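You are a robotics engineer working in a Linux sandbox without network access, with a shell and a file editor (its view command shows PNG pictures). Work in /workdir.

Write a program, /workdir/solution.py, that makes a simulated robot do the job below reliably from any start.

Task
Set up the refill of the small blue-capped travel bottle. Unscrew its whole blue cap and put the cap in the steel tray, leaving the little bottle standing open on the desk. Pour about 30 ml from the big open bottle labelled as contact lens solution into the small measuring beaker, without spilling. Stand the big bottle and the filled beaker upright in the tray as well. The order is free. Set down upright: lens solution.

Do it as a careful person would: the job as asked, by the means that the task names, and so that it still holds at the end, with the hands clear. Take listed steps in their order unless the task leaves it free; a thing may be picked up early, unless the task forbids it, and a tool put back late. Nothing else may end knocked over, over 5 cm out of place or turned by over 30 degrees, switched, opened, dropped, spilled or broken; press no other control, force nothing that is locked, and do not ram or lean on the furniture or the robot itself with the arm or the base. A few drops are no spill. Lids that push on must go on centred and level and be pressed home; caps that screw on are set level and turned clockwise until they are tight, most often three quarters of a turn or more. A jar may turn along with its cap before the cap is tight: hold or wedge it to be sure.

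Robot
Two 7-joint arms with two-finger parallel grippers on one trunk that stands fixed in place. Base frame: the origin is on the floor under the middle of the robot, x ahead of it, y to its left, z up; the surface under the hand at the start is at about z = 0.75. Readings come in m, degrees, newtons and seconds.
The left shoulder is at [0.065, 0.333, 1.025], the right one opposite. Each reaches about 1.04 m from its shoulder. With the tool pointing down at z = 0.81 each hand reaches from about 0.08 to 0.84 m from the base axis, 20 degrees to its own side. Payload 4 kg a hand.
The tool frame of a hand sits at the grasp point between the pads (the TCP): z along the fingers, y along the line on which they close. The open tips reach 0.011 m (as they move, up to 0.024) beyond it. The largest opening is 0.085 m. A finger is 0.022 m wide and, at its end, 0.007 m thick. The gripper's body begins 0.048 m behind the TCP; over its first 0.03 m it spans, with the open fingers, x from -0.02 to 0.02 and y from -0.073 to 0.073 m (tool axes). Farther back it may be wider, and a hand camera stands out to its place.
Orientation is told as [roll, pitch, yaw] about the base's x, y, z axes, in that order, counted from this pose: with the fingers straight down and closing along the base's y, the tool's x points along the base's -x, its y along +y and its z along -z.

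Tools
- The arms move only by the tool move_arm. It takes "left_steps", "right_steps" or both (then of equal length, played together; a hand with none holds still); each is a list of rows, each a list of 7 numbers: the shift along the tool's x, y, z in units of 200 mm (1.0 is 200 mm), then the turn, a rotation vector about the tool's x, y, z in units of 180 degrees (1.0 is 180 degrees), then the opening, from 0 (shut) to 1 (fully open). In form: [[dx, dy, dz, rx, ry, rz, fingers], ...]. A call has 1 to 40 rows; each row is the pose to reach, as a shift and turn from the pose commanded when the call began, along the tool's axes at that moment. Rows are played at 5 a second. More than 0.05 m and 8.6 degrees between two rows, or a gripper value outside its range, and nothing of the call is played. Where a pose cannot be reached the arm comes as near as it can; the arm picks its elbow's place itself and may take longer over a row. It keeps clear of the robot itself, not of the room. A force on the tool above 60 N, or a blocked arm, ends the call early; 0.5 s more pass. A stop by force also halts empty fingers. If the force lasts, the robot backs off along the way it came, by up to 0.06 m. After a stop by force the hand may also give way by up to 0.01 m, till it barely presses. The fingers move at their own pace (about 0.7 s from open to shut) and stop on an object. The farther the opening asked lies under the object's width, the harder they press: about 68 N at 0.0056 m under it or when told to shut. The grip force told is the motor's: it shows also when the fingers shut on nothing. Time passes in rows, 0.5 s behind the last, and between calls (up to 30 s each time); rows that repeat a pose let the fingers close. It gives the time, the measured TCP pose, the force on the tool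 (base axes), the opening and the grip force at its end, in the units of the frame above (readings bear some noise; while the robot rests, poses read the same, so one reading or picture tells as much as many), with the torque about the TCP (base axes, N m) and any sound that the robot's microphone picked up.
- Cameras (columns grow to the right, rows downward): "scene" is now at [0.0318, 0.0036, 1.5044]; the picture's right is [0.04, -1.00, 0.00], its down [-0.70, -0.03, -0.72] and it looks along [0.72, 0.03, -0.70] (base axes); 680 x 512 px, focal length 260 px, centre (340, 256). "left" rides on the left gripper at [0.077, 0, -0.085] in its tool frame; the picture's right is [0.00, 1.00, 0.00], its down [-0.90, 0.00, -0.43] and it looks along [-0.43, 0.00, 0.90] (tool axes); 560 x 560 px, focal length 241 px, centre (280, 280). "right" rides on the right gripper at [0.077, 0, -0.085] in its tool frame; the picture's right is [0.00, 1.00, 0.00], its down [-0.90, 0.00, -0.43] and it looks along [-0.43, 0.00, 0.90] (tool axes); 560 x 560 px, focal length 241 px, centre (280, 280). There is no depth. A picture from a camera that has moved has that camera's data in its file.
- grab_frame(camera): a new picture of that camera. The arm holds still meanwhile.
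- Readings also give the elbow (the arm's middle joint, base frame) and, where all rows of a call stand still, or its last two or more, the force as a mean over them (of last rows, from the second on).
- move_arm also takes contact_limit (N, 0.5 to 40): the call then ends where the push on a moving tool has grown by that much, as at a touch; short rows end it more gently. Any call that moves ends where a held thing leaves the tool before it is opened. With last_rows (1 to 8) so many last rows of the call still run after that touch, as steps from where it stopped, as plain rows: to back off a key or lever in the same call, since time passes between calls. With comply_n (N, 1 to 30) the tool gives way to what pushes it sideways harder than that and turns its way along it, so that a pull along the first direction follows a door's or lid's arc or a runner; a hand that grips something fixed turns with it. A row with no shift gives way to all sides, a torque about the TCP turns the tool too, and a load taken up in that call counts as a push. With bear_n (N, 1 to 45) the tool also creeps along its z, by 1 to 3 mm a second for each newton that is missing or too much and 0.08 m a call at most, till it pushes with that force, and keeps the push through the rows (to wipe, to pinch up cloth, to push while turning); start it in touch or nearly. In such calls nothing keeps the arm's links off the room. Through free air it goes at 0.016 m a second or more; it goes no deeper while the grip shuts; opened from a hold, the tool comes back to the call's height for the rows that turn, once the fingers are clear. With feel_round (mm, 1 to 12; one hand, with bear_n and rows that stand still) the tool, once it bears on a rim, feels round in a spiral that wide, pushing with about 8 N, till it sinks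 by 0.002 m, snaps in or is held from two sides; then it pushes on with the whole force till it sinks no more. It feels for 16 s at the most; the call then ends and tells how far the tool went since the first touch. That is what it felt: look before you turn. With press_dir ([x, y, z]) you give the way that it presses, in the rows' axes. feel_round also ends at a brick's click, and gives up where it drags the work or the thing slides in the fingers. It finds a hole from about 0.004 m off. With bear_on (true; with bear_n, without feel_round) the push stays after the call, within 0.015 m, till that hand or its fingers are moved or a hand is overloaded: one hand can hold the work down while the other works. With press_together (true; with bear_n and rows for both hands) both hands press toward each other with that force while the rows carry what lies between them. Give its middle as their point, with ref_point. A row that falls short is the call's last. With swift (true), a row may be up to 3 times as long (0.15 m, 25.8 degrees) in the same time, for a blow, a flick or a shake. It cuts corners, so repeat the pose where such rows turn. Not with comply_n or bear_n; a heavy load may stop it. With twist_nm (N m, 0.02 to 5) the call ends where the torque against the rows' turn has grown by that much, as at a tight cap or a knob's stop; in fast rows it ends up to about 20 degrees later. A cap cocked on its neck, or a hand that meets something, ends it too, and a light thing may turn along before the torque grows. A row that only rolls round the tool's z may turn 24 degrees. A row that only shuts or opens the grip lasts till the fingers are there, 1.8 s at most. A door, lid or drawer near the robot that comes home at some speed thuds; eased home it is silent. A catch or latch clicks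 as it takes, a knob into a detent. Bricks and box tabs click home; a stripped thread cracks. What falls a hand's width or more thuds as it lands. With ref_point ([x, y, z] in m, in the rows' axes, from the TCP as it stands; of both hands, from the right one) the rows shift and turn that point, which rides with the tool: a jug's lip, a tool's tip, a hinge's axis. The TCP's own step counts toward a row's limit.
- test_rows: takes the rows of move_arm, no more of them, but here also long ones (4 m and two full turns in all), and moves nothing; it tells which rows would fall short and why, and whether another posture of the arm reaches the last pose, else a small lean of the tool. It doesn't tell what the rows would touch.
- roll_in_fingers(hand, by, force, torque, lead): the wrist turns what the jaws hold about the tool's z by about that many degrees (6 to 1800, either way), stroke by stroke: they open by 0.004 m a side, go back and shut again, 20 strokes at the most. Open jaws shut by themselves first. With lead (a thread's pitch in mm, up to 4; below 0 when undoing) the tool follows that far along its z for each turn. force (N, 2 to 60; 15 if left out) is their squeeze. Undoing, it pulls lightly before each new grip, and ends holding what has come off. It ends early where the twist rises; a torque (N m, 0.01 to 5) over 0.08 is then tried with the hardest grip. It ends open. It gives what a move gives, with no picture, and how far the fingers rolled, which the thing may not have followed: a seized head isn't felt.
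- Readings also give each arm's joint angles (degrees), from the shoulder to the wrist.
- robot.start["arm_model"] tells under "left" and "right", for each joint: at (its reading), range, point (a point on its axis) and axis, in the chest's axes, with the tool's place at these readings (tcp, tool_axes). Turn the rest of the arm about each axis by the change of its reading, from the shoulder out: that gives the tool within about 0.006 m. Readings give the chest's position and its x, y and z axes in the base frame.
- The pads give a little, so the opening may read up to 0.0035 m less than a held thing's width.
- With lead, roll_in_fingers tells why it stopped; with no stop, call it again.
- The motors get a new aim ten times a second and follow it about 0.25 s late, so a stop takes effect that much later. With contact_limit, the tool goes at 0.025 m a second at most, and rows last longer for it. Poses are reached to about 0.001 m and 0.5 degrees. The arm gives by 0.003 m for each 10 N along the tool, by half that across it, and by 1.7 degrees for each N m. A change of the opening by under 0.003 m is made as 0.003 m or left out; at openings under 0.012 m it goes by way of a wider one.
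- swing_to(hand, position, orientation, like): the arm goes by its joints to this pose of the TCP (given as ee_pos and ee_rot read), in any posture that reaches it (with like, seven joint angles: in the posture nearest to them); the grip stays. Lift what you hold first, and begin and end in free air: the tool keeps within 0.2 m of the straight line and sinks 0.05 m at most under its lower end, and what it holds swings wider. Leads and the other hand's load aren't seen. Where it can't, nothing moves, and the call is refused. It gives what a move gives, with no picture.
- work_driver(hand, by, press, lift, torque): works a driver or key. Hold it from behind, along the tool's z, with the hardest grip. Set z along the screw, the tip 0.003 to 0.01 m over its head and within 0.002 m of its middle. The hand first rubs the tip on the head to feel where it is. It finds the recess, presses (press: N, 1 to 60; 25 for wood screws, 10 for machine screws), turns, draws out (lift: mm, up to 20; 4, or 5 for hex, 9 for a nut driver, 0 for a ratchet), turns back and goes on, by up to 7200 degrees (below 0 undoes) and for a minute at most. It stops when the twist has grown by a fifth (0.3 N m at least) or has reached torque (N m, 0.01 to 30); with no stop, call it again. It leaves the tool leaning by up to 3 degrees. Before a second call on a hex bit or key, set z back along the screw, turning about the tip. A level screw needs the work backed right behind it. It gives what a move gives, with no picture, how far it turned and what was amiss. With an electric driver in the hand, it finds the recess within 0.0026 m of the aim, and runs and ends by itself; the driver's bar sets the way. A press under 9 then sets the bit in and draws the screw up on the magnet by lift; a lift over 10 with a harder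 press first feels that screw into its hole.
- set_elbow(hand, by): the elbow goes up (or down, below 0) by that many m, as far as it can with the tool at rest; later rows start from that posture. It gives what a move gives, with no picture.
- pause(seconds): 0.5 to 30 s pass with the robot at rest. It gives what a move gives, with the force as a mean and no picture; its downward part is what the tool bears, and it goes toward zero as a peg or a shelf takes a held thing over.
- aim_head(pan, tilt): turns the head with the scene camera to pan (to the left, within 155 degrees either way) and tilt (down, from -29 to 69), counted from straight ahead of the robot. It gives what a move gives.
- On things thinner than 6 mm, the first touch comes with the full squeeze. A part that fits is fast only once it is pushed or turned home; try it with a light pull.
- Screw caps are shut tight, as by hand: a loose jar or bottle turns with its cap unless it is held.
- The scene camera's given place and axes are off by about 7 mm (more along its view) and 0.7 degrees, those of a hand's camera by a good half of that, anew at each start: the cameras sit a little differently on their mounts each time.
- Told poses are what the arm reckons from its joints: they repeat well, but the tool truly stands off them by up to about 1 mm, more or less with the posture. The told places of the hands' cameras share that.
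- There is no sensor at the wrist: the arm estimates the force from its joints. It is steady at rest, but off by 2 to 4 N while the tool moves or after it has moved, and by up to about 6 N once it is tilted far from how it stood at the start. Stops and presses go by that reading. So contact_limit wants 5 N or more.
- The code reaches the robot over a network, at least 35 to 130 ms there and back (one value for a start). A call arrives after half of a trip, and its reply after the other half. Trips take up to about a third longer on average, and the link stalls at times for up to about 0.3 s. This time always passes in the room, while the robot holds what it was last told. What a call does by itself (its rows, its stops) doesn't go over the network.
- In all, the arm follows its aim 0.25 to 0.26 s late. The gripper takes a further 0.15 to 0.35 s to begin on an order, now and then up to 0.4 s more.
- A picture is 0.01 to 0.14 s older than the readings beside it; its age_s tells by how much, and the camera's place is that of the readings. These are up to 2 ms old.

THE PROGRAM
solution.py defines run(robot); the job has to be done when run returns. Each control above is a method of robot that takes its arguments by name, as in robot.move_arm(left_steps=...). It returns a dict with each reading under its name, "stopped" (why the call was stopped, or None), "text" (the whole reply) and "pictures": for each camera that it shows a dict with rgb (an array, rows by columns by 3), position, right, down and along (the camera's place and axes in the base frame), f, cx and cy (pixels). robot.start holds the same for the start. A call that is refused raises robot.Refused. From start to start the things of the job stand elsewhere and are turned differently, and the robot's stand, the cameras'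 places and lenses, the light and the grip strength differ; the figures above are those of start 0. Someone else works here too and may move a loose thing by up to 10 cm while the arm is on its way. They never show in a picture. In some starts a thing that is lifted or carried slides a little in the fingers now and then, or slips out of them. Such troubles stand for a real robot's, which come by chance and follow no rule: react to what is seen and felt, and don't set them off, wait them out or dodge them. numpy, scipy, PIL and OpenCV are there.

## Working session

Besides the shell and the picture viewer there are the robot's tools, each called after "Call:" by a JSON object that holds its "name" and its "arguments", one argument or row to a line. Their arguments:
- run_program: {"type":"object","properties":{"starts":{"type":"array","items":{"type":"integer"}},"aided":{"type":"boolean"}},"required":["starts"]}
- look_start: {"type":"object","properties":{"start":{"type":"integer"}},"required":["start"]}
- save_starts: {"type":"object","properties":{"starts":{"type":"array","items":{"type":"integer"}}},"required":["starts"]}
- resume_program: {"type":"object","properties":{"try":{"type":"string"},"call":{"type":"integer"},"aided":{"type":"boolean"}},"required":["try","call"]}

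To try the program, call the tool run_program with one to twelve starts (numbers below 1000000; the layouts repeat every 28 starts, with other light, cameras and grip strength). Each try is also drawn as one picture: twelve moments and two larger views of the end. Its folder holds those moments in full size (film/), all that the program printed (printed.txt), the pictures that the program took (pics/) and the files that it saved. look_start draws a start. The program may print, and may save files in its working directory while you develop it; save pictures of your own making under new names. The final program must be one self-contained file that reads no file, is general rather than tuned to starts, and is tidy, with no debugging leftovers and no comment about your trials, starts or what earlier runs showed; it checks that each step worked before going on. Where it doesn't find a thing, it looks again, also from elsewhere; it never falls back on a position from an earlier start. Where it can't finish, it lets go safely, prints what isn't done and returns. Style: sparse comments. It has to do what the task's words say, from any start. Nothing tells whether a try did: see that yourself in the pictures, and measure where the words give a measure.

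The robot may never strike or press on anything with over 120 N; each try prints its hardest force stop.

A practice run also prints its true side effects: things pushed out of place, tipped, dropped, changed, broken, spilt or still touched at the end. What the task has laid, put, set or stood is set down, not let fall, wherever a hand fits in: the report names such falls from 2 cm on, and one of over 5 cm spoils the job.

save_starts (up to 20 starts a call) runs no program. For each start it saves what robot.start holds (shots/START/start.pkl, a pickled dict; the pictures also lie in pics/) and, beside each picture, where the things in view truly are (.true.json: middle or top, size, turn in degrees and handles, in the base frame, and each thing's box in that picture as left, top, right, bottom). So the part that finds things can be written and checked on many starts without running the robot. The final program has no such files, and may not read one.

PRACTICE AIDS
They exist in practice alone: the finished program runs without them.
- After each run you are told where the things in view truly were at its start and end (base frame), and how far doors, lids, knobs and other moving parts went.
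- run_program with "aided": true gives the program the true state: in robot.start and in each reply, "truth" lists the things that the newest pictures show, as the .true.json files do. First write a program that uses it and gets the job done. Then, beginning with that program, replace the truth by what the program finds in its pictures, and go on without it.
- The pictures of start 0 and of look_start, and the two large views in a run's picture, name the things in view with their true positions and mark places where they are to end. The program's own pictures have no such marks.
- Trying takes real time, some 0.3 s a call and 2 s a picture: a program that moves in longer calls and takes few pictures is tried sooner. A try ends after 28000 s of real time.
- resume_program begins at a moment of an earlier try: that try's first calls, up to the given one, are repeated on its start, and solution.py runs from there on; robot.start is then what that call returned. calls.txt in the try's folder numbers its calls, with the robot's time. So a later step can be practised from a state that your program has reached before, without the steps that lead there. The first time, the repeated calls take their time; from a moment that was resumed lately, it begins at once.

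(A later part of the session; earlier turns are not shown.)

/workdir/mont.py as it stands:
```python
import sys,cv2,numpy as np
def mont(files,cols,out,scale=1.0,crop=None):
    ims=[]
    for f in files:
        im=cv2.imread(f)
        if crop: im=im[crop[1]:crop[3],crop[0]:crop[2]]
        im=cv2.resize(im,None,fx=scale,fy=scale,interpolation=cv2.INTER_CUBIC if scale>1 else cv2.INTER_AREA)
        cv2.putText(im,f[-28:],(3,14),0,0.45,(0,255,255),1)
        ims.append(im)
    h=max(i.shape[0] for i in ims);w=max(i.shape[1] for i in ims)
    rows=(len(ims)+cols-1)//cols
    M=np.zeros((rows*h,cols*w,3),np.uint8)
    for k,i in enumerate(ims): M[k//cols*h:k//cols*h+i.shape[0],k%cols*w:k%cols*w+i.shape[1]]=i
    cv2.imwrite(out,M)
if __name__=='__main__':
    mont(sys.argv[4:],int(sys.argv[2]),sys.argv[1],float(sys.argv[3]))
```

View /workdir/v/a.png

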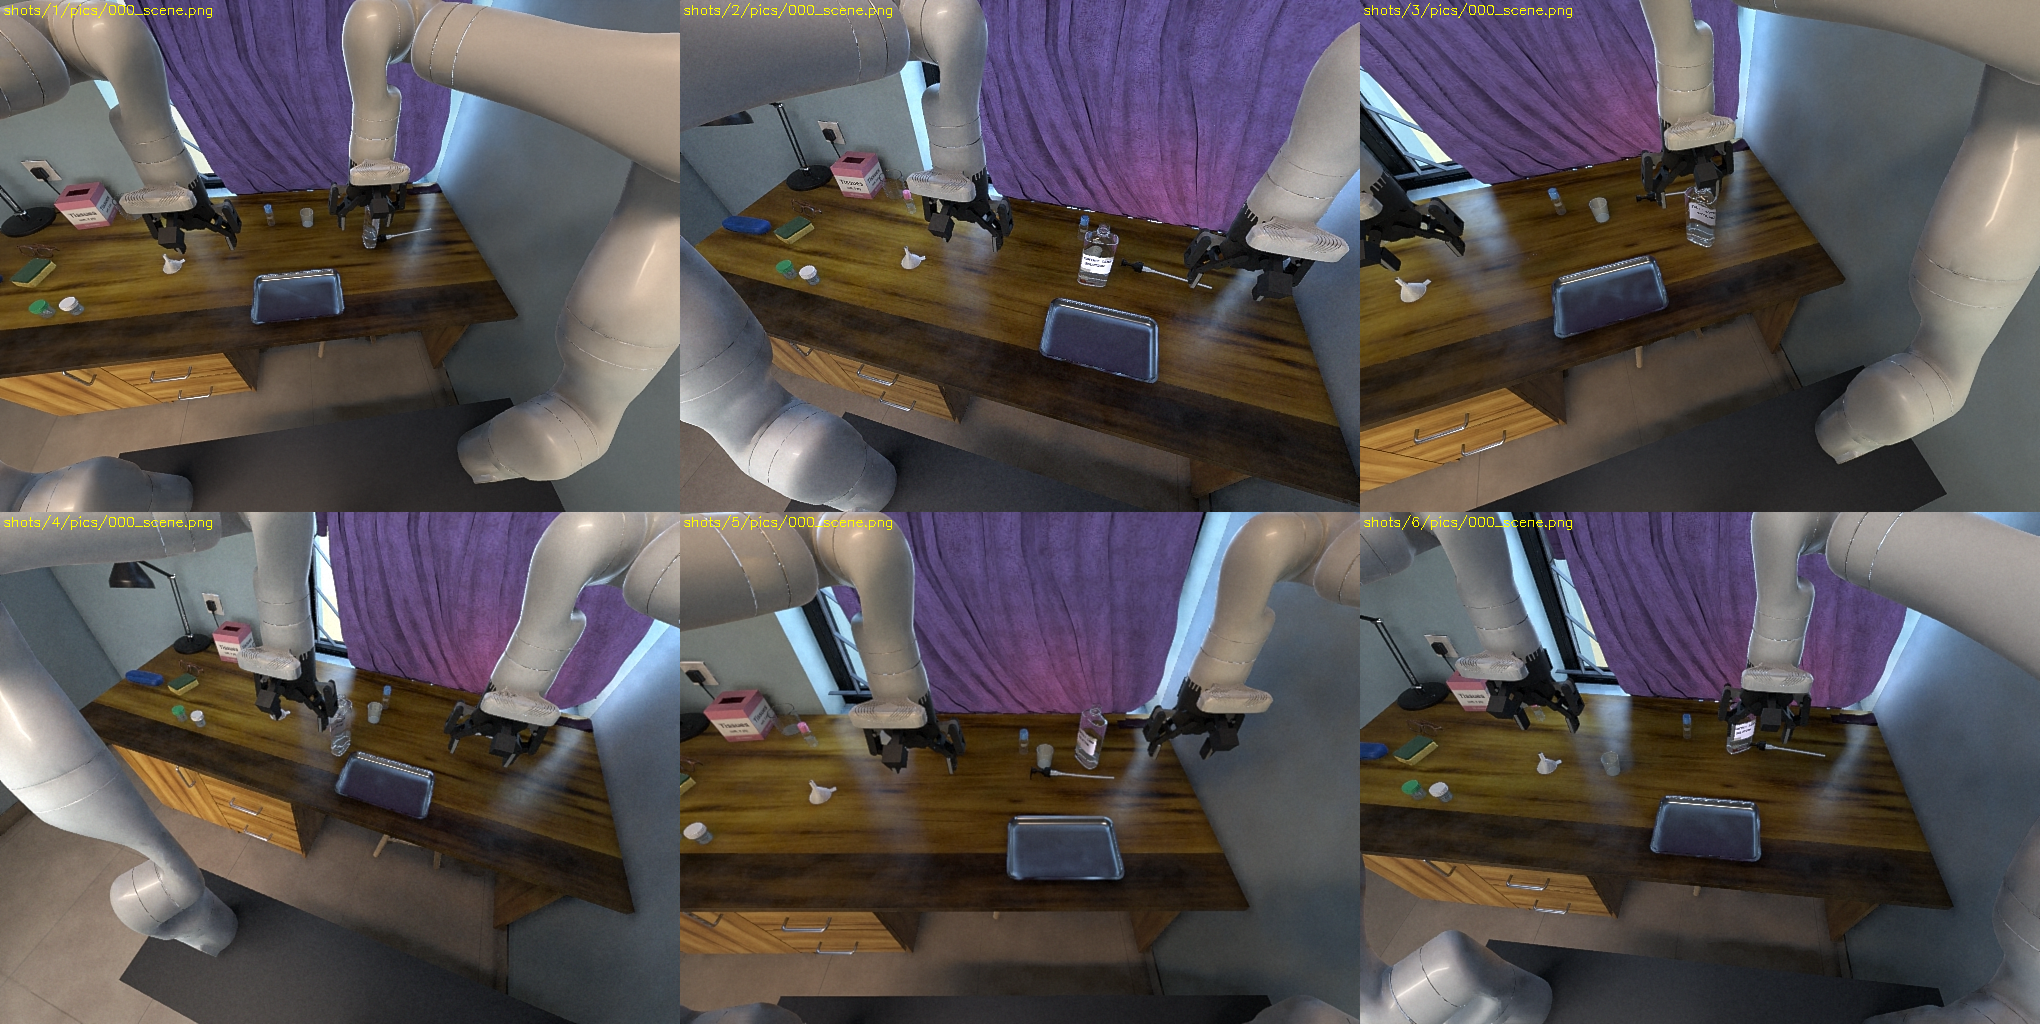

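View /workdir/v/b.png

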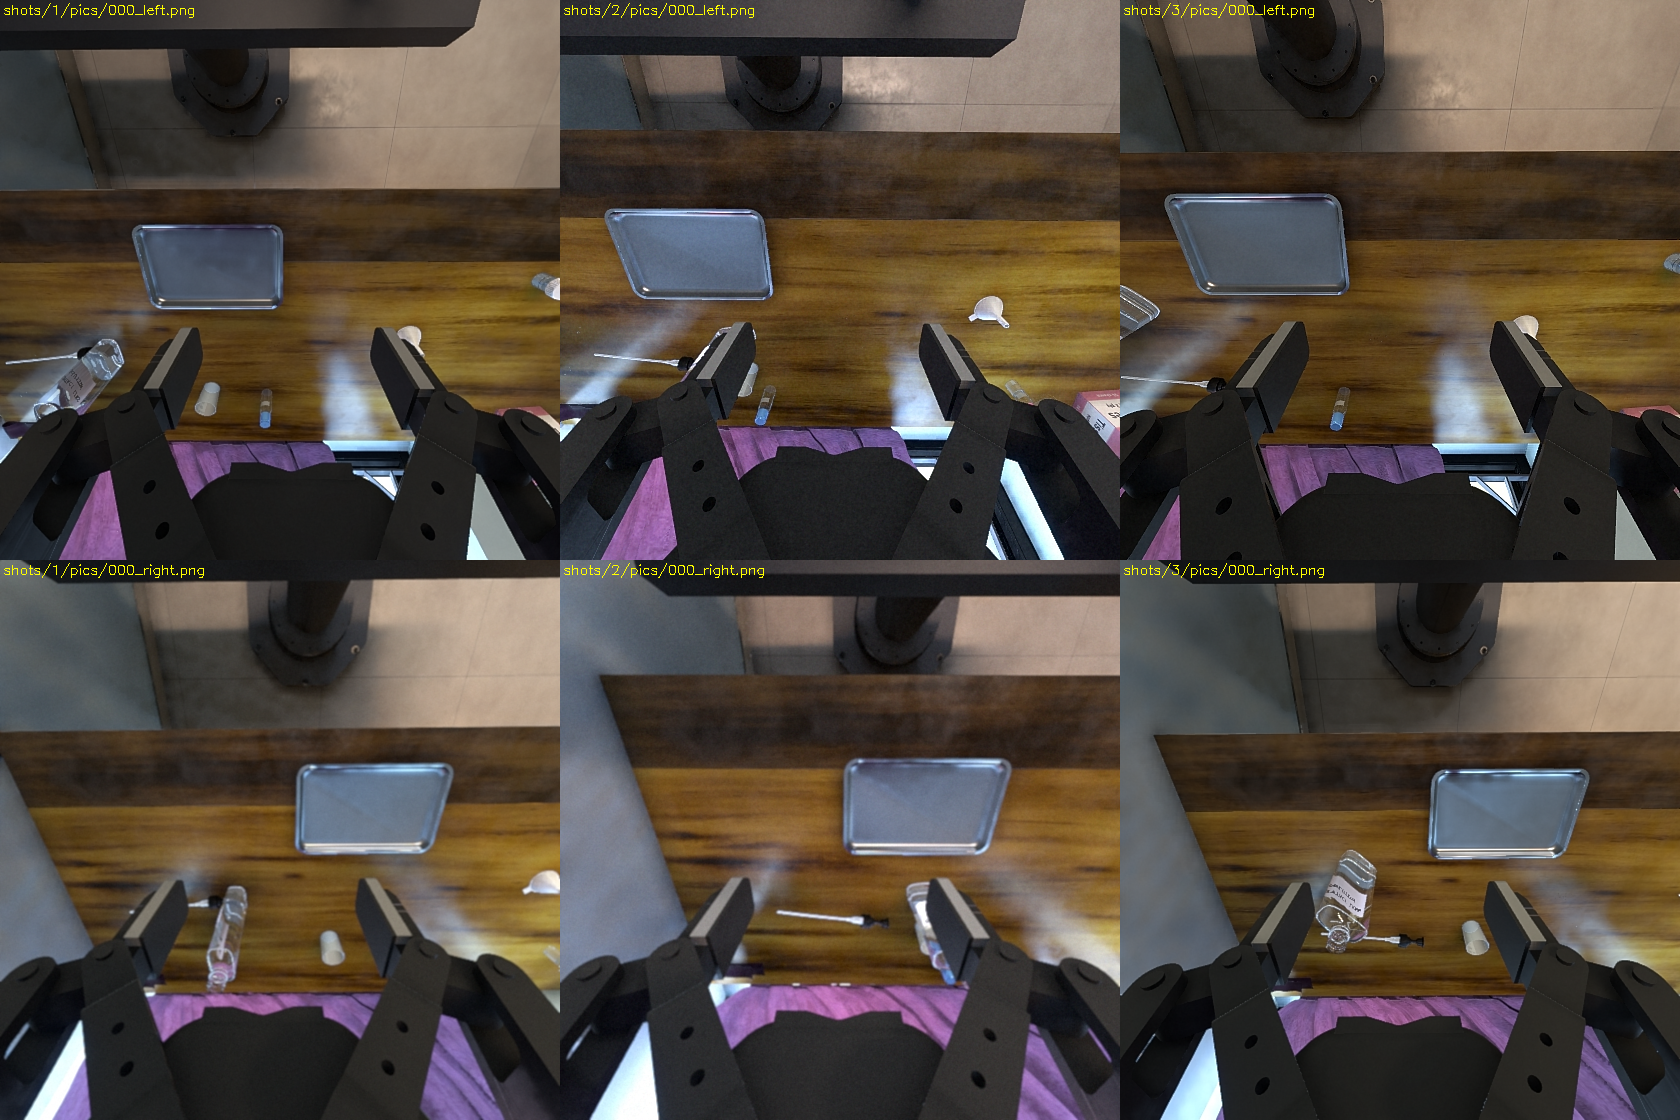

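```bash
mkdir -p /workdir/dev; cd /workdir; cat > dev/base0.py <<'E'
import numpy as np, cv2, pickle, time
from scipy.spatial.transform import Rotation as Rot
R0 = np.diag([-1.0, 1.0, -1.0])
UP = np.array([0, 0, 1.0])
def rpy2R(r): return Rot.from_euler('xyz', r, degrees=True).as_matrix() @ R0
def R2rpy(R): return Rot.from_matrix(R @ R0).as_euler('xyz', degrees=True)
def rotv(axis, deg): return Rot.from_rotvec(np.asarray(axis, float) * np.radians(deg)).as_matrix()
def aim(az, dip, roll=0):
    a, d = np.radians(az), np.radians(dip)
    z = np.array([np.cos(a) * np.cos(d), np.sin(a) * np.cos(d), -np.sin(d)])
    x = np.array([np.cos(a) * np.sin(d), np.sin(a) * np.sin(d), np.cos(d)])
    return np.c_[x, np.cross(z, x), z] @ rotv([0, 0, 1], roll)
CAM = np.array([0.077, 0, -0.085])
CAMTILT = 25.5
def look_pose(target, az, dip, dist):
    "tool pose whose camera looks at target along (az,dip)"
    R = aim(az, dip - CAMTILT)
    c = np.asarray(target) - aim(az, dip)[:, 2] * dist
    return c - R @ CAM, R
class Kin:
    def __init__(s, m, chest):
        s.q0 = np.array(m['at']); s.rng = np.array(m['range'])
        s.P = np.array(m['point']) + chest; s.A = np.array(m['axis']); s.A /= np.linalg.norm(s.A, axis=1)[:, None]
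        s.p0 = np.array(m['tcp']) + chest; s.R0 = np.array(m['tool_axes']).T
    def fk(s, q):
        R = np.eye(3); t = np.zeros(3); P = []; A = []
        for i in range(7):
            P.append(R @ s.P[i] + t); A.append(R @ s.A[i])
            Ri = rotv(s.A[i], q[i] - s.q0[i])
            t = t + R @ (s.P[i] - Ri @ s.P[i]); R = R @ Ri
        return R @ s.p0 + t, R @ s.R0, np.array(P), np.array(A)
class Bot:
    def __init__(s, robot):
        s.r = robot; s.s = dict(robot.start); s.grip = {h: min(1.0, s.s[h + '_finger_gap'] / 0.085) for h in ('left', 'right')}
        s.n = 0
    def upd(s, rep):
        s.s.update({k: v for k, v in rep.items()}); return rep
    def pose(s, h): return np.array(s.s[h + '_ee_pos']), rpy2R(s.s[h + '_ee_rot'])
    def rows(s, h, way, step=0.03, turn=7.0, grip=None):
        p0, Ra = s.pose(h); p, R = p0, Ra; out = []
        g = s.grip[h] if grip is None else grip
        for p1, R1 in way:
            rv = Rot.from_matrix(R.T @ R1).as_rotvec()
            n = max(1, int(np.ceil(max(np.linalg.norm(p1 - p) / step, np.degrees(np.linalg.norm(rv)) / turn))))
            for k in range(1, n + 1):
                out.append((p + (p1 - p) * k / n, R @ Rot.from_rotvec(rv * k / n).as_matrix()))
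            p, R = np.array(p1, float), R1
        return out, g
    def go(s, h, way, step=0.03, turn=7.0, grip=None, hold=0, **kw):
        pts, g = s.rows(h, way, step, turn, grip); s.grip[h] = g
        pts += [pts[-1]] * hold
        p0, Ra = s.pose(h)
        while pts:
            ch = []
            while pts and len(ch) < 40 and Rot.from_matrix(Ra.T @ pts[0][1]).magnitude() < 2.9: ch.append(pts.pop(0))
            rows = [[*(Ra.T @ (p - p0) / 0.2), *(Rot.from_matrix(Ra.T @ R).as_rotvec() / np.pi), g] for p, R in ch]
            rep = s.upd(s.r.move_arm(**{h + '_steps': [[float(v) for v in r] for r in rows]}, **kw))
            if rep['stopped']: print('STOP', rep['stopped']); return rep
            p0, Ra = ch[-1]
        return rep
    def fingers(s, h, g, n=5): return s.go(h, [s.pose(h)], grip=g, hold=n)
    def pic(s, cam, name=None):
        rep = s.r.grab_frame(camera=cam); p = rep['pictures'][cam]
        if name:
            cv2.imwrite(name + '.png', p['rgb'][..., ::-1]); pickle.dump(dict(p, truth=rep.get('truth'), state={k: v for k, v in s.s.items() if k not in ('pictures', 'arm_model')}), open(name + '.pkl', 'wb'))
        return p
    def show(s, h, tag=''):
        print(tag, h, s.s['time_s'], s.s[h + '_ee_pos'], s.s[h + '_ee_rot'], 'q', s.s[h + '_joint angles'], 'el', s.s[h + '_elbow'], 'F', s.s[h + '_wrist_force'], 'gap', s.s[h + '_finger_gap'], s.s[h + '_finger_force'])
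    def flip(s, h, az=0):
        p, R = s.pose(h); q7 = s.s[h + '_joint angles'][6]
        sg = -1 if h == 'left' else 1
        return s.go(h, [(p, rotv(UP, sg * a) @ R) for a in (60, 120, 180)], turn=8.4)
def thing(truth, name):
    ts = truth['things'] if isinstance(truth, dict) else truth
    return [t for t in ts if t['name'].startswith(name) and 'centre' in t][0]
E
cat > dev/e1.py <<'E'
def run(robot):
    b = Bot(robot)
    T = robot.start['truth']; print(T)
    big, bk, tb = (np.array(thing(T, n)['centre']) for n in ('lens s', 'meas', 'blue-c'))
    for h in ('left', 'right'):
        rep = b.flip(h); b.show(h, 'flip')
    print(rep['text']); print(rep.keys(), list(rep['pictures']))
    def look(h, t, az, dip, d, name):
        rep = b.go(h, [look_pose(t, az, dip, d)]); b.show(h, name); b.pic(h, name)
    look('left', bk, 0, 60, 0.3, 'bk1')
    look('left', bk, 0, 45, 0.2, 'bk2')
    look('left', bk, 0, 30, 0.18, 'bk3')
    look('left', tb + [0, 0, 0.02], 0, 30, 0.18, 'tb1')
    look('left', tb + [0, 0, 0.02], 0, 50, 0.18, 'tb2')
    b.go('left', [(np.array([0.55, 0.4, 1.05]), aim(0, 45))])
    look('right', big + [0, 0, 0.05], 10, 80, 0.3, 'big1')
    look('right', big + [0, 0, 0.03], 10, 45, 0.27, 'big2')
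    look('right', big + [0, 0, 0.0], 10, 30, 0.25, 'big3')
    b.pic('scene', 'sc')
    for i in range(4):
        rep = robot.pause(seconds=1); print(rep['text'])
E
cat dev/base0.py dev/e1.py > solution.py
```

```text
(no output)
```

Call:
{"name": "run_program", "arguments": {
  "starts": [0],
  "aided": true
}}

```text
start 0: the program ran to its end; ended at 35 s after 26 calls; force stops 0; side effects: none; picture: runs/003_start0/film.png
truly, at the start (base frame, m): blue-capped travel bottle middle [0.829, 0.208, 0.79], turned -80.0 degrees; steel tray top [0.47, 0.112, 0.753], turned -92.0 degrees; lens solution bottle middle [0.571, -0.085, 0.856], turned 100.0 degrees; measuring beaker middle [0.77, 0.393, 0.781], turned 45.0 degrees; steel tray middle [0.47, 0.112, 0.759], turned -90.0 degrees
truly, at the end (base frame, m): blue-capped travel bottle middle [0.829, 0.208, 0.79], turned -80.0 degrees; steel tray top [0.47, 0.112, 0.753], turned -92.0 degrees; lens solution bottle middle [0.571, -0.085, 0.856], turned 100.0 degrees; measuring beaker middle [0.757, 0.452, 0.781], turned 46.0 degrees; funnel middle [0.65, 0.529, 0.781], turned -50.0 degrees; steel tray middle [0.47, 0.112, 0.759], turned -90.0 degrees; blue flip lid middle [0.829, 0.208, 0.837], turned to -0.0 degrees (shut 0.0, open 150.0); bottle cap middle [0.829, 0.208, 0.824], turned -80.0 degrees
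truly, parts that move: blue flip lid turns from 0 (shut) to 150 (open) degrees: -0 at the start, -0 to -0 on the way, -0 at the end; pink flip lid turns from 0 (shut) to 150 (open) degrees: -0 at the start, -0 to -0 on the way, -0 at the end; middle desk drawer slides from 0 (shut) to 390 (open) mm: 0 at the start, 0 to 0 on the way, 0 at the end; pump head slides from 0 (shut) to 13 (open) mm: -0 at the start, -0 to -0 on the way, -0 at the end
0, 0.0, 0.0], [0.0, 1.0, 0.0], [0.0, 0.0, 1.0]]
head pan, tilt: [2.3, 44.1]
time_s: 32.0
left_ee_pos: [0.5503, 0.3997, 1.0492]
left_ee_rot: [0.0, 45.3, 179.9]
left_wrist_force: [-1.0, 1.2, -1.2]
left_mean force: [-0.98, 1.1, -1.3]
left_moment: [-0.04, -0.48, -0.28]
left_finger_gap: 0.0851
left_finger_force: 0.0
left_joint angles: [-71.7, 55.6, -112.1, 120.4, -90.2, -65.3, 115.4]
left_elbow: [0.1549, 0.661, 1.2669]
right_ee_pos: [0.4479, -0.0796, 1.091]
right_ee_rot: [-2.1, 0.4, 78.5]
right_wrist_force: [0.0, -0.4, 0.9]
right_mean force: [0.01, -0.33, 0.84]
right_moment: [0.03, -0.05, 0.11]
right_finger_gap: 0.0851
right_finger_force: 0.1
right_joint angles: [-1.4, 57.6, -110.8, 72.6, 64.3, 117.1, 175.5]
right_elbow: [0.4119, -0.3529, 1.255]
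chest position: [-0.0, -0.0002, 1.0248]
chest axes: [[1.0, 0.0, 0.0], [0.0, 1.0, 0.0], [0.0, 0.0, 1.0]]
head pan, tilt: [2.3, 44.1]
time_s: 33.6
left_ee_pos: [0.5503, 0.3997, 1.0492]
left_ee_rot: [0.0, 45.3, 179.9]
left_wrist_force: [-1.0, 1.0, -1.4]
left_mean force: [-0.98, 1.09, -1.31]
left_moment: [-0.04, -0.49, -0.26]
left_finger_gap: 0.0851
left_finger_force: 0.1
left_joint angles: [-71.7, 55.6, -112.1, 120.4, -90.2, -65.3, 115.4]
left_elbow: [0.1549, 0.661, 1.2669]
right_ee_pos: [0.4479, -0.0796, 1.091]
right_ee_rot: [-2.1, 0.4, 78.5]
right_wrist_force: [0.0, -0.4, 0.8]
right_mean force: [0.03, -0.36, 0.85]
right_moment: [0.02, -0.04, 0.09]
right_finger_gap: 0.0851
right_finger_force: 0.0
right_joint angles: [-1.4, 57.6, -110.8, 72.6, 64.3, 117.1, 175.5]
right_elbow: [0.4119, -0.3529, 1.255]
chest position: [-0.0, -0.0002, 1.0248]
chest axes: [[1.0, 0.0, 0.0], [0.0, 1.0, 0.0], [0.0, 0.0, 1.0]]
head pan, tilt: [2.3, 44.1]
time_s: 35.2
left_ee_pos: [0.5503, 0.3997, 1.0492]
left_ee_rot: [0.0, 45.3, 179.9]
left_wrist_force: [-1.0, 1.1, -1.4]
left_mean force: [-0.98, 1.11, -1.31]
left_moment: [-0.03, -0.5, -0.27]
left_finger_gap: 0.0851
left_finger_force: 0.1
left_joint angles: [-71.7, 55.6, -112.1, 120.4, -90.2, -65.3, 115.4]
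left_elbow: [0.1549, 0.661, 1.2669]
right_ee_pos: [0.4479, -0.0796, 1.091]
right_ee_rot: [-2.1, 0.4, 78.5]
right_wrist_force: [0.0, -0.3, 0.8]
right_mean force: [0.04, -0.36, 0.84]
right_moment: [0.01, -0.04, 0.08]
right_finger_gap: 0.0851
right_finger_force: 0.0
right_joint angles: [-1.4, 57.6, -110.8, 72.6, 64.3, 117.1, 175.5]
right_elbow: [0.4119, -0.3529, 1.255]
chest position: [-0.0, -0.0002, 1.0248]
chest axes: [[1.0, 0.0, 0.0], [0.0, 1.0, 0.0], [0.0, 0.0, 1.0]]
head pan, tilt: [2.3, 44.1]
```

```bash
cd /workdir; ls -R runs/003_start0 | head -70; head -c 6000 runs/003_start0/printed.txt; cat runs/003_start0/calls.txt
```

```text
runs/003_start0:
big1.pkl
big1.png
big2.pkl
big2.png
big3.pkl
big3.png
bk1.pkl
bk1.png
bk2.pkl
bk2.png
bk3.pkl
bk3.png
calls.txt
film
film.png
pics
printed.txt
sc.pkl
sc.png
solution.py
tb1.pkl
tb1.png
tb2.pkl
tb2.png

runs/003_start0/film:
00_0s.png
01_5s.png
02_5s.png
03_15s.png
04_20s.png
05_20s.png
06_25s.png
07_25s.png
08_29s.png
09_35s.png
10_35s.png
11_35s.png

runs/003_start0/pics:
000_left.json
000_left.png
000_right.json
000_right.png
000_scene.json
000_scene.png
008_left.json
008_left.png
010_left.json
010_left.png
012_left.json
012_left.png
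015_left.json
015_left.png
017_left.json
017_left.png
021_right.json
021_right.png
023_right.json
023_right.png
025_right.json
025_right.png
026_scene.json
026_scene.png
[{'name': 'blue-capped travel bottle', 'centre': [0.829, 0.208, 0.79], 'size': [0.028, 0.028, 0.08], 'yaw': -80.0, 'tilt': 0, 'foot_top_z': [0.75, 0.83]}, {'name': 'steel tray', 'top': [0.47, 0.112, 0.753], 'size': [0.24, 0.14], 'yaw': -92.0}, {'name': 'lens solution bottle', 'centre': [0.571, -0.085, 0.856], 'size': [0.082, 0.043, 0.212], 'yaw': 100.0, 'tilt': 0, 'foot_top_z': [0.75, 0.962]}, {'name': 'measuring beaker', 'centre': [0.77, 0.393, 0.781], 'size': [0.05, 0.05, 0.062], 'yaw': 45.0, 'tilt': 0, 'foot_top_z': [0.75, 0.812]}, {'name': 'steel tray', 'centre': [0.47, 0.112, 0.759], 'size': [0.27, 0.17, 0.018], 'yaw': -90.0, 'tilt': 0, 'foot_top_z': [0.75, 0.768]}]
flip left 6.1 [0.423, 0.3414, 1.1319] [-0.1, -0.3, -179.8] q [39.1, 7.9, 48.7, 84.6, -5.7, 90.5, 9.1] el [0.1131, 0.296, 1.4411] F [0.1, 2.8, -0.1] gap 0.0851 0.0
flip right 10.1 [0.4513, -0.0795, 1.0965] [0.0, 0.0, 76.5] q [-1.5, 57.4, -110.2, 69.7, 62.8, 117.3, 175.6] el [0.4109, -0.353, 1.257] F [-0.7, 0.4, 2.2] gap 0.0851 0.1
time_s: 10.1
left_ee_pos: [0.423, 0.3416, 1.1317]
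left_ee_rot: [-0.1, -0.3, 179.9]
left_wrist_force: [-0.5, 1.2, -2.4]
left_moment: [-0.22, -0.04, -0.03]
left_finger_gap: 0.0851
left_finger_force: 0.2
left_joint angles: [39.1, 7.9, 48.7, 84.6, -5.8, 90.4, 9.5]
left_elbow: [0.1129, 0.2971, 1.441]
right_ee_pos: [0.4513, -0.0795, 1.0965]
right_ee_rot: [0.0, 0.0, 76.5]
right_wrist_force: [-0.7, 0.4, 2.2]
right_moment: [-0.01, -0.09, 0.05]
right_finger_gap: 0.0851
right_finger_force: 0.1
right_joint angles: [-1.5, 57.4, -110.2, 69.7, 62.8, 117.3, 175.6]
right_elbow: [0.4109, -0.353, 1.257]
right hand out of reach, approached as far as the arm can: row 1 (row 1: joint 6, 7 at its end (1 is at the shoulder); short by 0.001 m and 7.0 degrees)
right joints allow a turn about the tool's z of: [360.0, 0.0]
chest position: [-0.0, -0.0002, 1.0248]
chest axes: [[1.0, 0.0, 0.0], [0.0, 1.0, 0.0], [0.0, 0.0, 1.0]]
head pan, tilt: [2.3, 44.1]
dict_keys(['stopped', 'text', 'time_s', 'left_ee_pos', 'left_ee_rot', 'left_wrist_force', 'left_moment', 'left_finger_gap', 'left_finger_force', 'left_joint angles', 'left_elbow', 'right_ee_pos', 'right_ee_rot', 'right_wrist_force', 'right_moment', 'right_finger_gap', 'right_finger_force', 'right_joint angles', 'right_elbow', 'right hand out of reach, approached as far as the arm can', "right joints allow a turn about the tool's z of", 'chest position', 'chest axes', 'head pan, tilt', 'truth', 'pictures']) []
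bk1 left 14.8 [0.6477, 0.393, 0.9309] [0.3, 55.8, -179.5] q [-51.2, 46.8, -60.1, 124.7, -32.9, -39.1, 60.9] el [0.2432, 0.5709, 1.317] F [0.5, -0.1, -0.3] gap 0.0851 0.1
bk2 left 16.5 [0.6823, 0.393, 0.8207] [-0.6, 70.4, 179.2] q [-48.1, 79.5, -52.8, 123.9, 4.5, -67.8, 57.7] el [0.33, 0.6432, 1.1061] F [0.3, 3.0, 1.3] gap 0.0851 0.0
bk3 left 17.9 [0.6924, 0.3939, 0.7941] [0.3, 84.2, -179.5] q [-48.4, 93.9, -46.9, 117.4, 28.4, -78.1, 55.4] el [0.3329, 0.6489, 1.001] F [-3.7, 4.1, 12.4] gap 0.0851 0.2
tb1 left 20.1 [0.7519, 0.2065, 0.8112] [5.7, 86.8, -174.2] q [-21.9, 99.8, -60.0, 105.2, 16.0, -89.0, 64.2] el [0.442, 0.4932, 0.9581] F [-0.7, 3.5, -1.1] gap 0.0851 0.0
tb2 left 22.0 [0.7579, 0.2087, 0.8439] [-0.5, 65.5, 179.4] q [-23.8, 85.8, -72.7, 107.3, -20.7, -76.7, 76.6] el [0.44, 0.508, 1.062] F [0.2, 3.3, -2.6] gap 0.0851 0.0
big1 right 26.3 [0.4512, -0.079, 1.0966] [-0.5, -0.1, 76.5] q [-1.6, 57.2, -110.1, 70.2, 63.0, 117.0, 175.5] el [0.41, -0.3539, 1.2581] F [-0.6, 0.2, 1.4] gap 0.0851 0.1
big2 right 27.3 [0.4492, -0.0793, 1.0946] [-1.1, 0.2, 77.6] q [-1.3, 57.7, -111.0, 71.2, 63.8, 117.6, 175.3] el [0.412, -0.352, 1.2549] F [-0.5, 0.8, 0.4] gap 0.0851 0.0
big3 right 28.3 [0.4479, -0.0796, 1.091] [-2.2, 0.4, 78.5] q [-1.4, 57.6, -110.8, 72.7, 64.3, 117.1, 175.5] el [0.4119, -0.3529, 1.255] F [0.0, -0.3, 0.8] gap 0.0851 0.1
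time_s: 30.4
left_ee_pos: [0.5503, 0.3997, 1.0492]
left_ee_rot: [0.0, 45.3, 179.9]
left_wrist_force: [-1.0, 1.1, -1.3]
left_mean force: [-0.99, 1.08, -1.29]
left_moment: [-0.03, -0.48, -0.27]
left_finger_gap: 0.0851
left_finger_force: 0.2
left_joint angles: [-71.7, 55.6, -112.1, 120.4, -90.2, -65.3, 115.4]
left_elbow: [0.1549, 0.661, 1.2669]
right_ee_pos: [0.4479, -0.0796, 1.0909]
right_ee_rot: [-2.1, 0.4, 78.5]
right_wrist_force: [0.1, -0.4, 0.9]
right_mean force: [0.01, -0.34, 0.85]
right_moment: [0.03, -0.02, 0.09]
right_finger_gap: 0.0851
right_finger_force: 0.0
right_joint angles: [-1.4, 57.6, -110.8, 72.6, 64.3, 117.1, 175.5]
right_elbow: [0.4119, -0.3529, 1.255]
chest position: [-0.0, -0.0002, 1.0248]
chest axes: [[1.0, 0.0, 0.0], [0.0, 1.0, 0.0], [0.0, 0.0, 1.0]]
head pan, tilt: [2.3, 44.1]
time_s: 32.0
left_ee_pos: [0.5503, 0.3997, 1.0492]
left_ee_rot: [0.0, 45.3, 179.9]
left_wrist_force: [-1.0, 1.2, -1.2]
left_mean force: [-0.98, 1.1, -1.3]
left_moment: [-0.04, -0.48, -0.28]
left_finger_gap: 0.0851
left_finger_force: 0.0
left_joint angles: [-71.7, 55.6, -112.1, 120.4, -90.2, -65.3, 115.4]
left_elbow: [0.1549, 0.661, 1.2669]
right_ee_pos: [0.4479, -0.0796, 1.091]
right_ee_rot: [-2.1, 0.4, 78.5]
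right_wrist_force: [0.0, -0.4, 0.9]
right_mean force: [0.01, -0.33, 0.84]
right_moment: [0.03, -0.05, 0.11]
right_finger_gap: 0.0851
right_finger_force: 0.1
right_joint angles: [-1.4, 57.6, -110.8, 72.6, 64.3, 117.1, 175.5]
right_elbow: [0.4119, -0.3529, 1.255]
chest position: [-0.0, -0.0002, 1.0248]
chest axes: [[1.0, 0.0, 0.0], [0.0, 1.0, 0.0], [0.0, 0.0, 1.0]]
head pan, tilt: [2.3, 44.1]
time_s: 33.6
left_ee_pos: [0.5503, 0.3997, 1.0492]
left_ee_rot: [0.0, 45.3, 179.9]
left_wrist_force: [-1.0, 1.0, -1.4]
left_mean force: [-0.98, 1.09, -1.31]
left_moment: [-0.04, -0.49, -0.26]
left_finger_gap: 0.0851
left_finger_force: 0.1
left_joint angles: [-71.7, 55.6, -112.1, 120.4, -90.2, -65.3, 115.4]
left_elbow: [0.1549, 0.661, 1.2669]
right_ee_pos: [0.4479, -0.0796, 1.091]
right_ee_rot: [-2.1, 0.4, 78.5]
right_wrist_force: [0.0, -0.4, 0.8]
right_mean force: [0.03, -0.36, 0.85]
right_moment: [0.02, -0.04, 0.09]
right_finger_gap: 0.0851
right_finger_forc1 5.1 s move_arm
2 6.1 s move_arm
3 9.3 s move_arm
4 10.1 s move_arm
5 14.8 s move_arm
6 15.0 s grab_frame
7 16.5 s move_arm
8 16.6 s grab_frame
9 17.9 s move_arm
10 18.0 s grab_frame
11 20.1 s move_arm
12 20.3 s grab_frame
13 22.0 s move_arm
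14 22.1 s grab_frame
15 25.4 s move_arm
16 26.3 s move_arm
17 26.4 s grab_frame
18 27.3 s move_arm
19 27.4 s grab_frame
20 28.3 s move_arm
21 28.4 s grab_frame
22 28.7 s grab_frame
23 30.4 s pause
24 32.0 s pause
25 33.6 s pause
26 35.2 s pause
```

View /workdir/runs/003_start0/film.png

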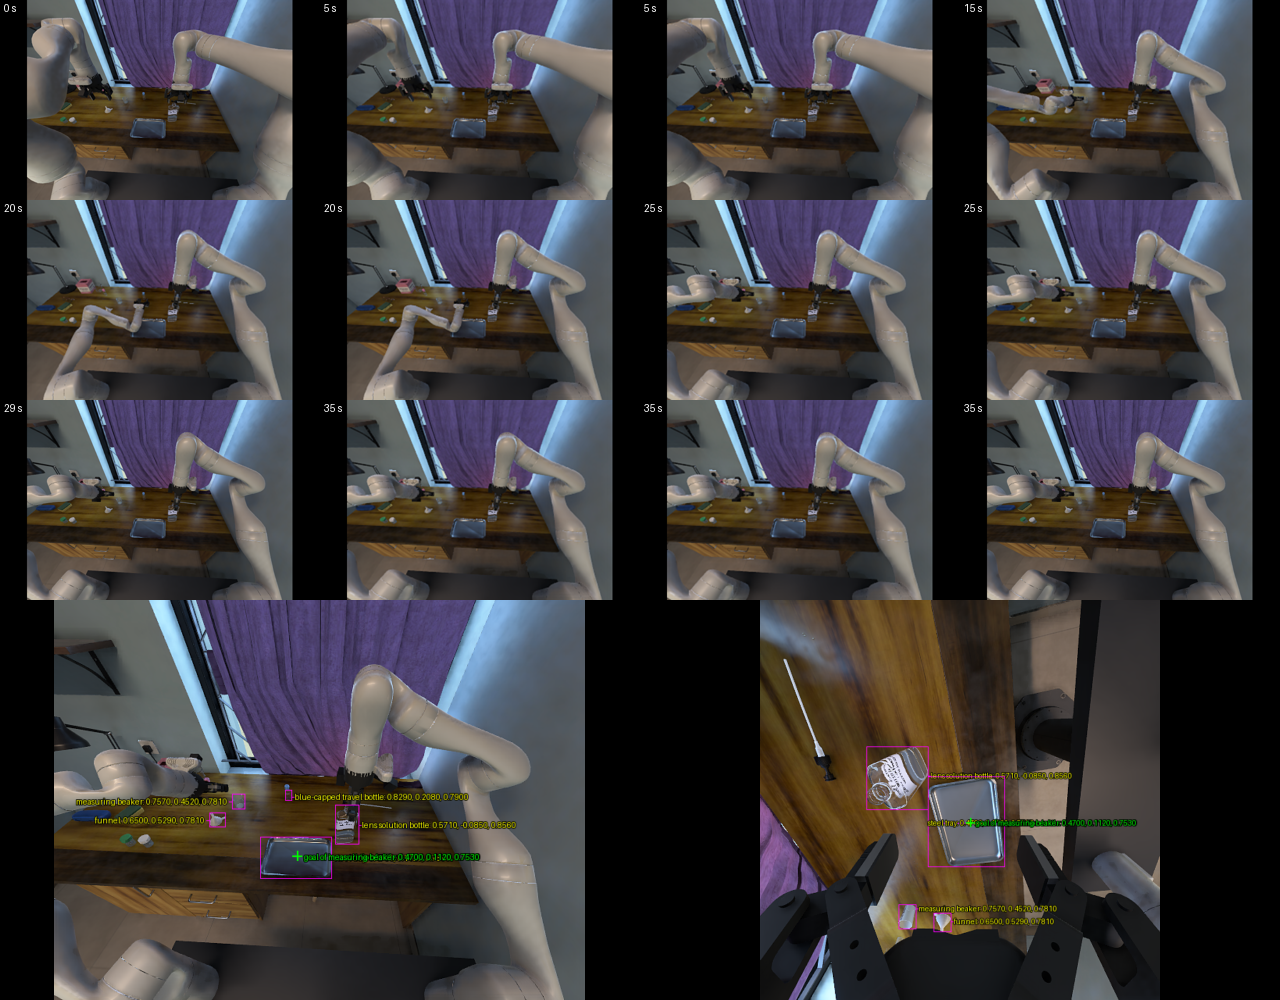

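```bash
cd /workdir; python3 mont.py v/a.png 3 1.2 runs/003_start0/{bk1,bk2,bk3,tb1,tb2,big1}.png
```

```text
(no output)
```

View /workdir/v/a.png

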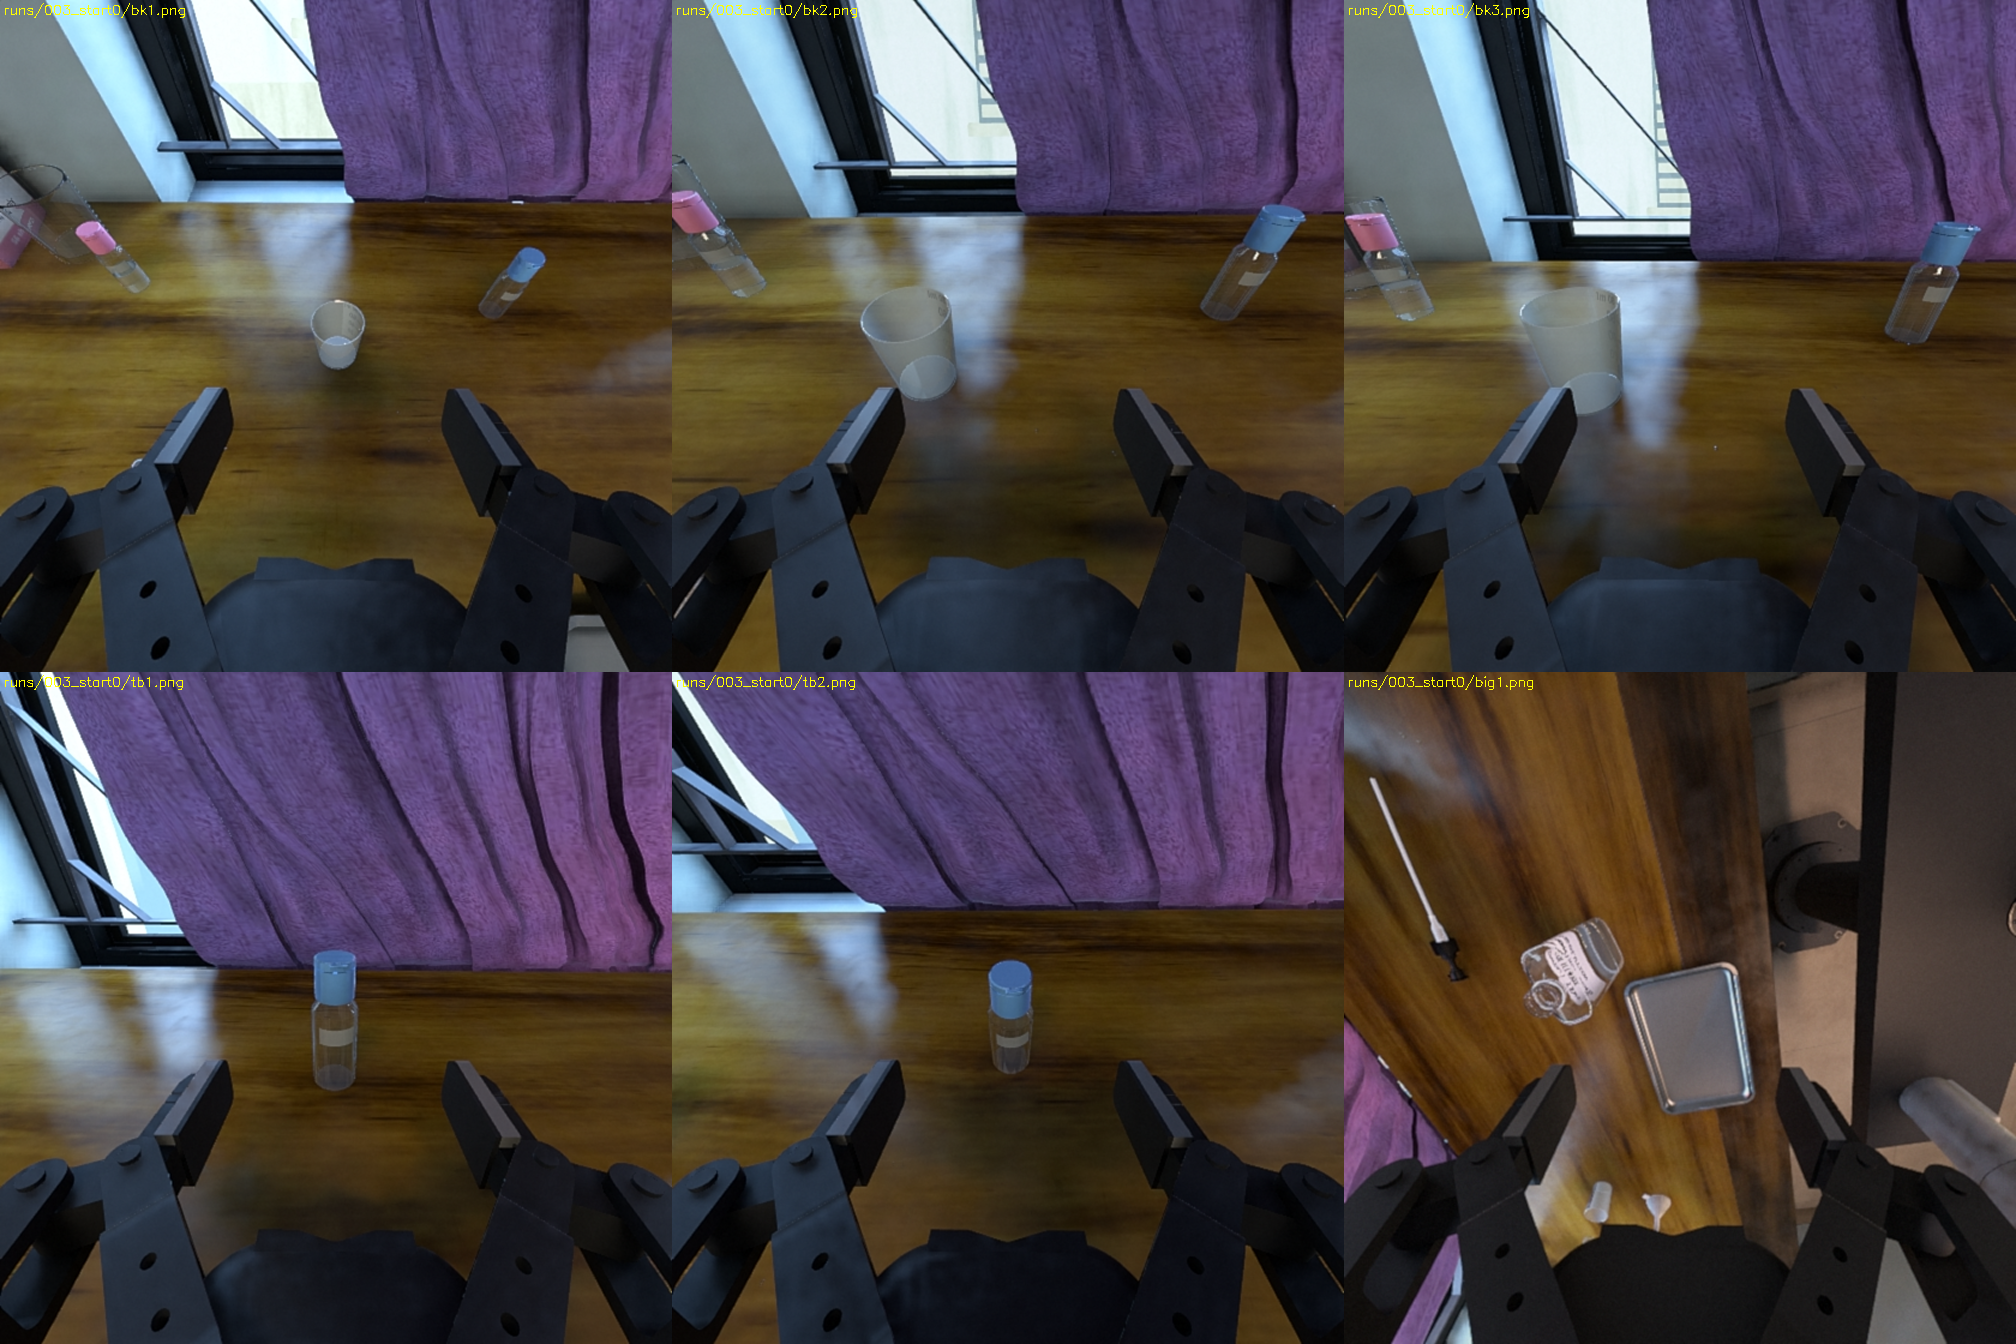

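```bash
cd /workdir; cat > dev/k1.py <<'E'
exec(open('/workdir/dev/base0.py').read())
s=pickle.load(open('/workdir/shots/0/start.pkl','rb'))
np.set_printoptions(precision=3,suppress=True,linewidth=200)
def track(K,q,way,W=np.ones(7)):
    q=np.array(q,float); p,R,_,_=K.fk(q)
    for p1,R1 in way:
        rv=Rot.from_matrix(R.T@R1).as_rotvec(); n=60
        for k in range(1,n+1):
            pt=p+(p1-p)*k/n; Rt=R@Rot.from_rotvec(rv*k/n).as_matrix()
            for it in range(2):
                pc,Rc,P,A=K.fk(q)
                J=np.r_[np.cross(A,pc-P).T,A.T]
                e=np.r_[pt-pc,Rot.from_matrix(Rt@Rc.T).as_rotvec()]
                q+=np.degrees(W*(np.linalg.pinv(J*W)@e))
        p,R=p1,R1
    return q
K=Kin(s['arm_model']['left'],np.array(s['chest position']))
p,R,P,A=K.fk(np.zeros(7)); print(p,R,P,A,sep='\n')
K2=Kin(s['arm_model']['right'],np.array(s['chest position']))
p,R,P,A=K2.fk(np.zeros(7)); print(p,R,P,A,sep='\n')
p,R,_,_=K.fk(K.q0)
print(track(K,K.q0,[(p,rotv(UP,-a)@R) for a in (60,120,180)]))
seq=[([39.1, 7.9, 48.7, 84.6, -5.8, 90.4, 9.5]),[-51.2, 46.8, -60.1, 124.7, -32.9, -39.1, 60.9],[-48.1, 79.5, -52.8, 123.9, 4.5, -67.8, 57.7],[-48.4, 93.9, -46.9, 117.4, 28.4, -78.1, 55.4],[-21.9, 99.8, -60.0, 105.2, 16.0, -89.0, 64.2],[-23.8, 85.8, -72.7, 107.3, -20.7, -76.7, 76.6],[-71.7, 55.6, -112.1, 120.4, -90.2, -65.3, 115.4]]
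for a,b in zip(seq,seq[1:]):
    p,R,_,_=K.fk(b); print(p,np.array(b),track(K,a,[(p,R)]))
E
python3 dev/k1.py
cat > dev/room.py <<'E'
exec(open('/workdir/dev/base0.py').read())
import json,glob
def ortho(p,x0,x1,y0,y1,res,z=0.75):
    xs=np.arange(x1,x0,-res); ys=np.arange(y1,y0,-res)
    X,Y=np.meshgrid(xs,ys,indexing='ij'); D=np.stack([X,Y,np.full_like(X,z)],-1)-p['position']
    w=D@p['along']; u=p['cx']+p['f']*(D@p['right'])/w; v=p['cy']+p['f']*(D@p['down'])/w
    u[w<0]=-9
    return cv2.remap(p['rgb'],u.astype('f4')-0.5,v.astype('f4')-0.5,cv2.INTER_LINEAR)
if __name__=='__main__':
    ims=[]
    for s in range(28):
        st=pickle.load(open(f'/workdir/shots/{s}/start.pkl','rb'))
        o=ortho(st['pictures']['scene'],0.2,1.25,-0.95,0.95,0.004)[...,::-1].copy()
        for y in (-0.5,-0.6,-0.7,-0.8): cv2.line(o,(int((0.95-y)/0.004),200),(int((0.95-y)/0.004),260),(0,255,0),1)
        for x in (0.3,0.4,1.0,1.1): cv2.line(o,(200,int((1.25-x)/0.004)),(260,int((1.25-x)/0.004)),(0,255,0),1)
        cv2.putText(o,str(s),(3,14),0,0.5,(0,255,255),1); ims.append(o)
    cv2.imwrite('/workdir/v/a.png',np.vstack([np.hstack(ims[i:i+4]) for i in range(0,28,4)]))
E
python3 dev/room.py
```

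```text
[0.06  0.328 2.069]
[[-1. -0.  0.]
 [ 0. -1.  0.]
 [ 0.  0.  1.]]
[[0.06  0.33  0.896]
 [0.06  0.335 1.025]
 [0.06  0.342 1.235]
 [0.06  0.335 1.446]
 [0.06  0.329 1.654]
 [0.06  0.329 1.76 ]
 [0.06  0.328 1.927]]
[[ 0.  0. -1.]
 [ 0.  1.  0.]
 [ 0.  0.  1.]
 [-0.  1. -0.]
 [ 0.  0.  1.]
 [-0.  1. -0.]
 [ 0.  0.  1.]]
[ 0.06  -0.329  2.069]
[[-1. -0. -0.]
 [ 0. -1.  0.]
 [-0.  0.  1.]]
[[ 0.06  -0.33   0.896]
 [ 0.06  -0.336  1.025]
 [ 0.06  -0.342  1.235]
 [ 0.06  -0.336  1.446]
 [ 0.06  -0.329  1.654]
 [ 0.06  -0.329  1.76 ]
 [ 0.06  -0.329  1.927]]
[[ 0.  0.  1.]
 [ 0.  1.  0.]
 [ 0. -0. -1.]
 [ 0.  1. -0.]
 [ 0. -0. -1.]
 [-0.  1. -0.]
 [ 0. -0. -1.]]
[40.046  7.885 49.983 84.685 -5.988 90.331  9.617]
[0.648 0.393 0.931] [-51.2  46.8 -60.1 124.7 -32.9 -39.1  60.9] [  11.693   31.812   30.538  126.868 -145.662   38.965  146.753]
[0.683 0.392 0.821] [-48.1  79.5 -52.8 123.9   4.5 -67.8  57.7] [-47.866  79.172 -52.382 123.907   4.594 -67.832  57.124]
[0.693 0.394 0.794] [-48.4  93.9 -46.9 117.4  28.4 -78.1  55.4] [-48.622  94.155 -47.219 117.394  28.461 -77.89   55.81 ]
[0.752 0.207 0.812] [-21.9  99.8 -60.  105.2  16.  -89.   64.2] [-21.534  99.127 -59.207 105.211  15.502 -89.26   63.21 ]
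[0.758 0.209 0.844] [-23.8  85.8 -72.7 107.3 -20.7 -76.7  76.6] [-23.827  85.901 -72.816 107.299 -20.665 -76.753  76.733]
[0.551 0.4   1.049] [ -71.7   55.6 -112.1  120.4  -90.2  -65.3  115.4] [ -71.567   55.831 -112.275  120.402  -90.098  -65.645  115.381]
```

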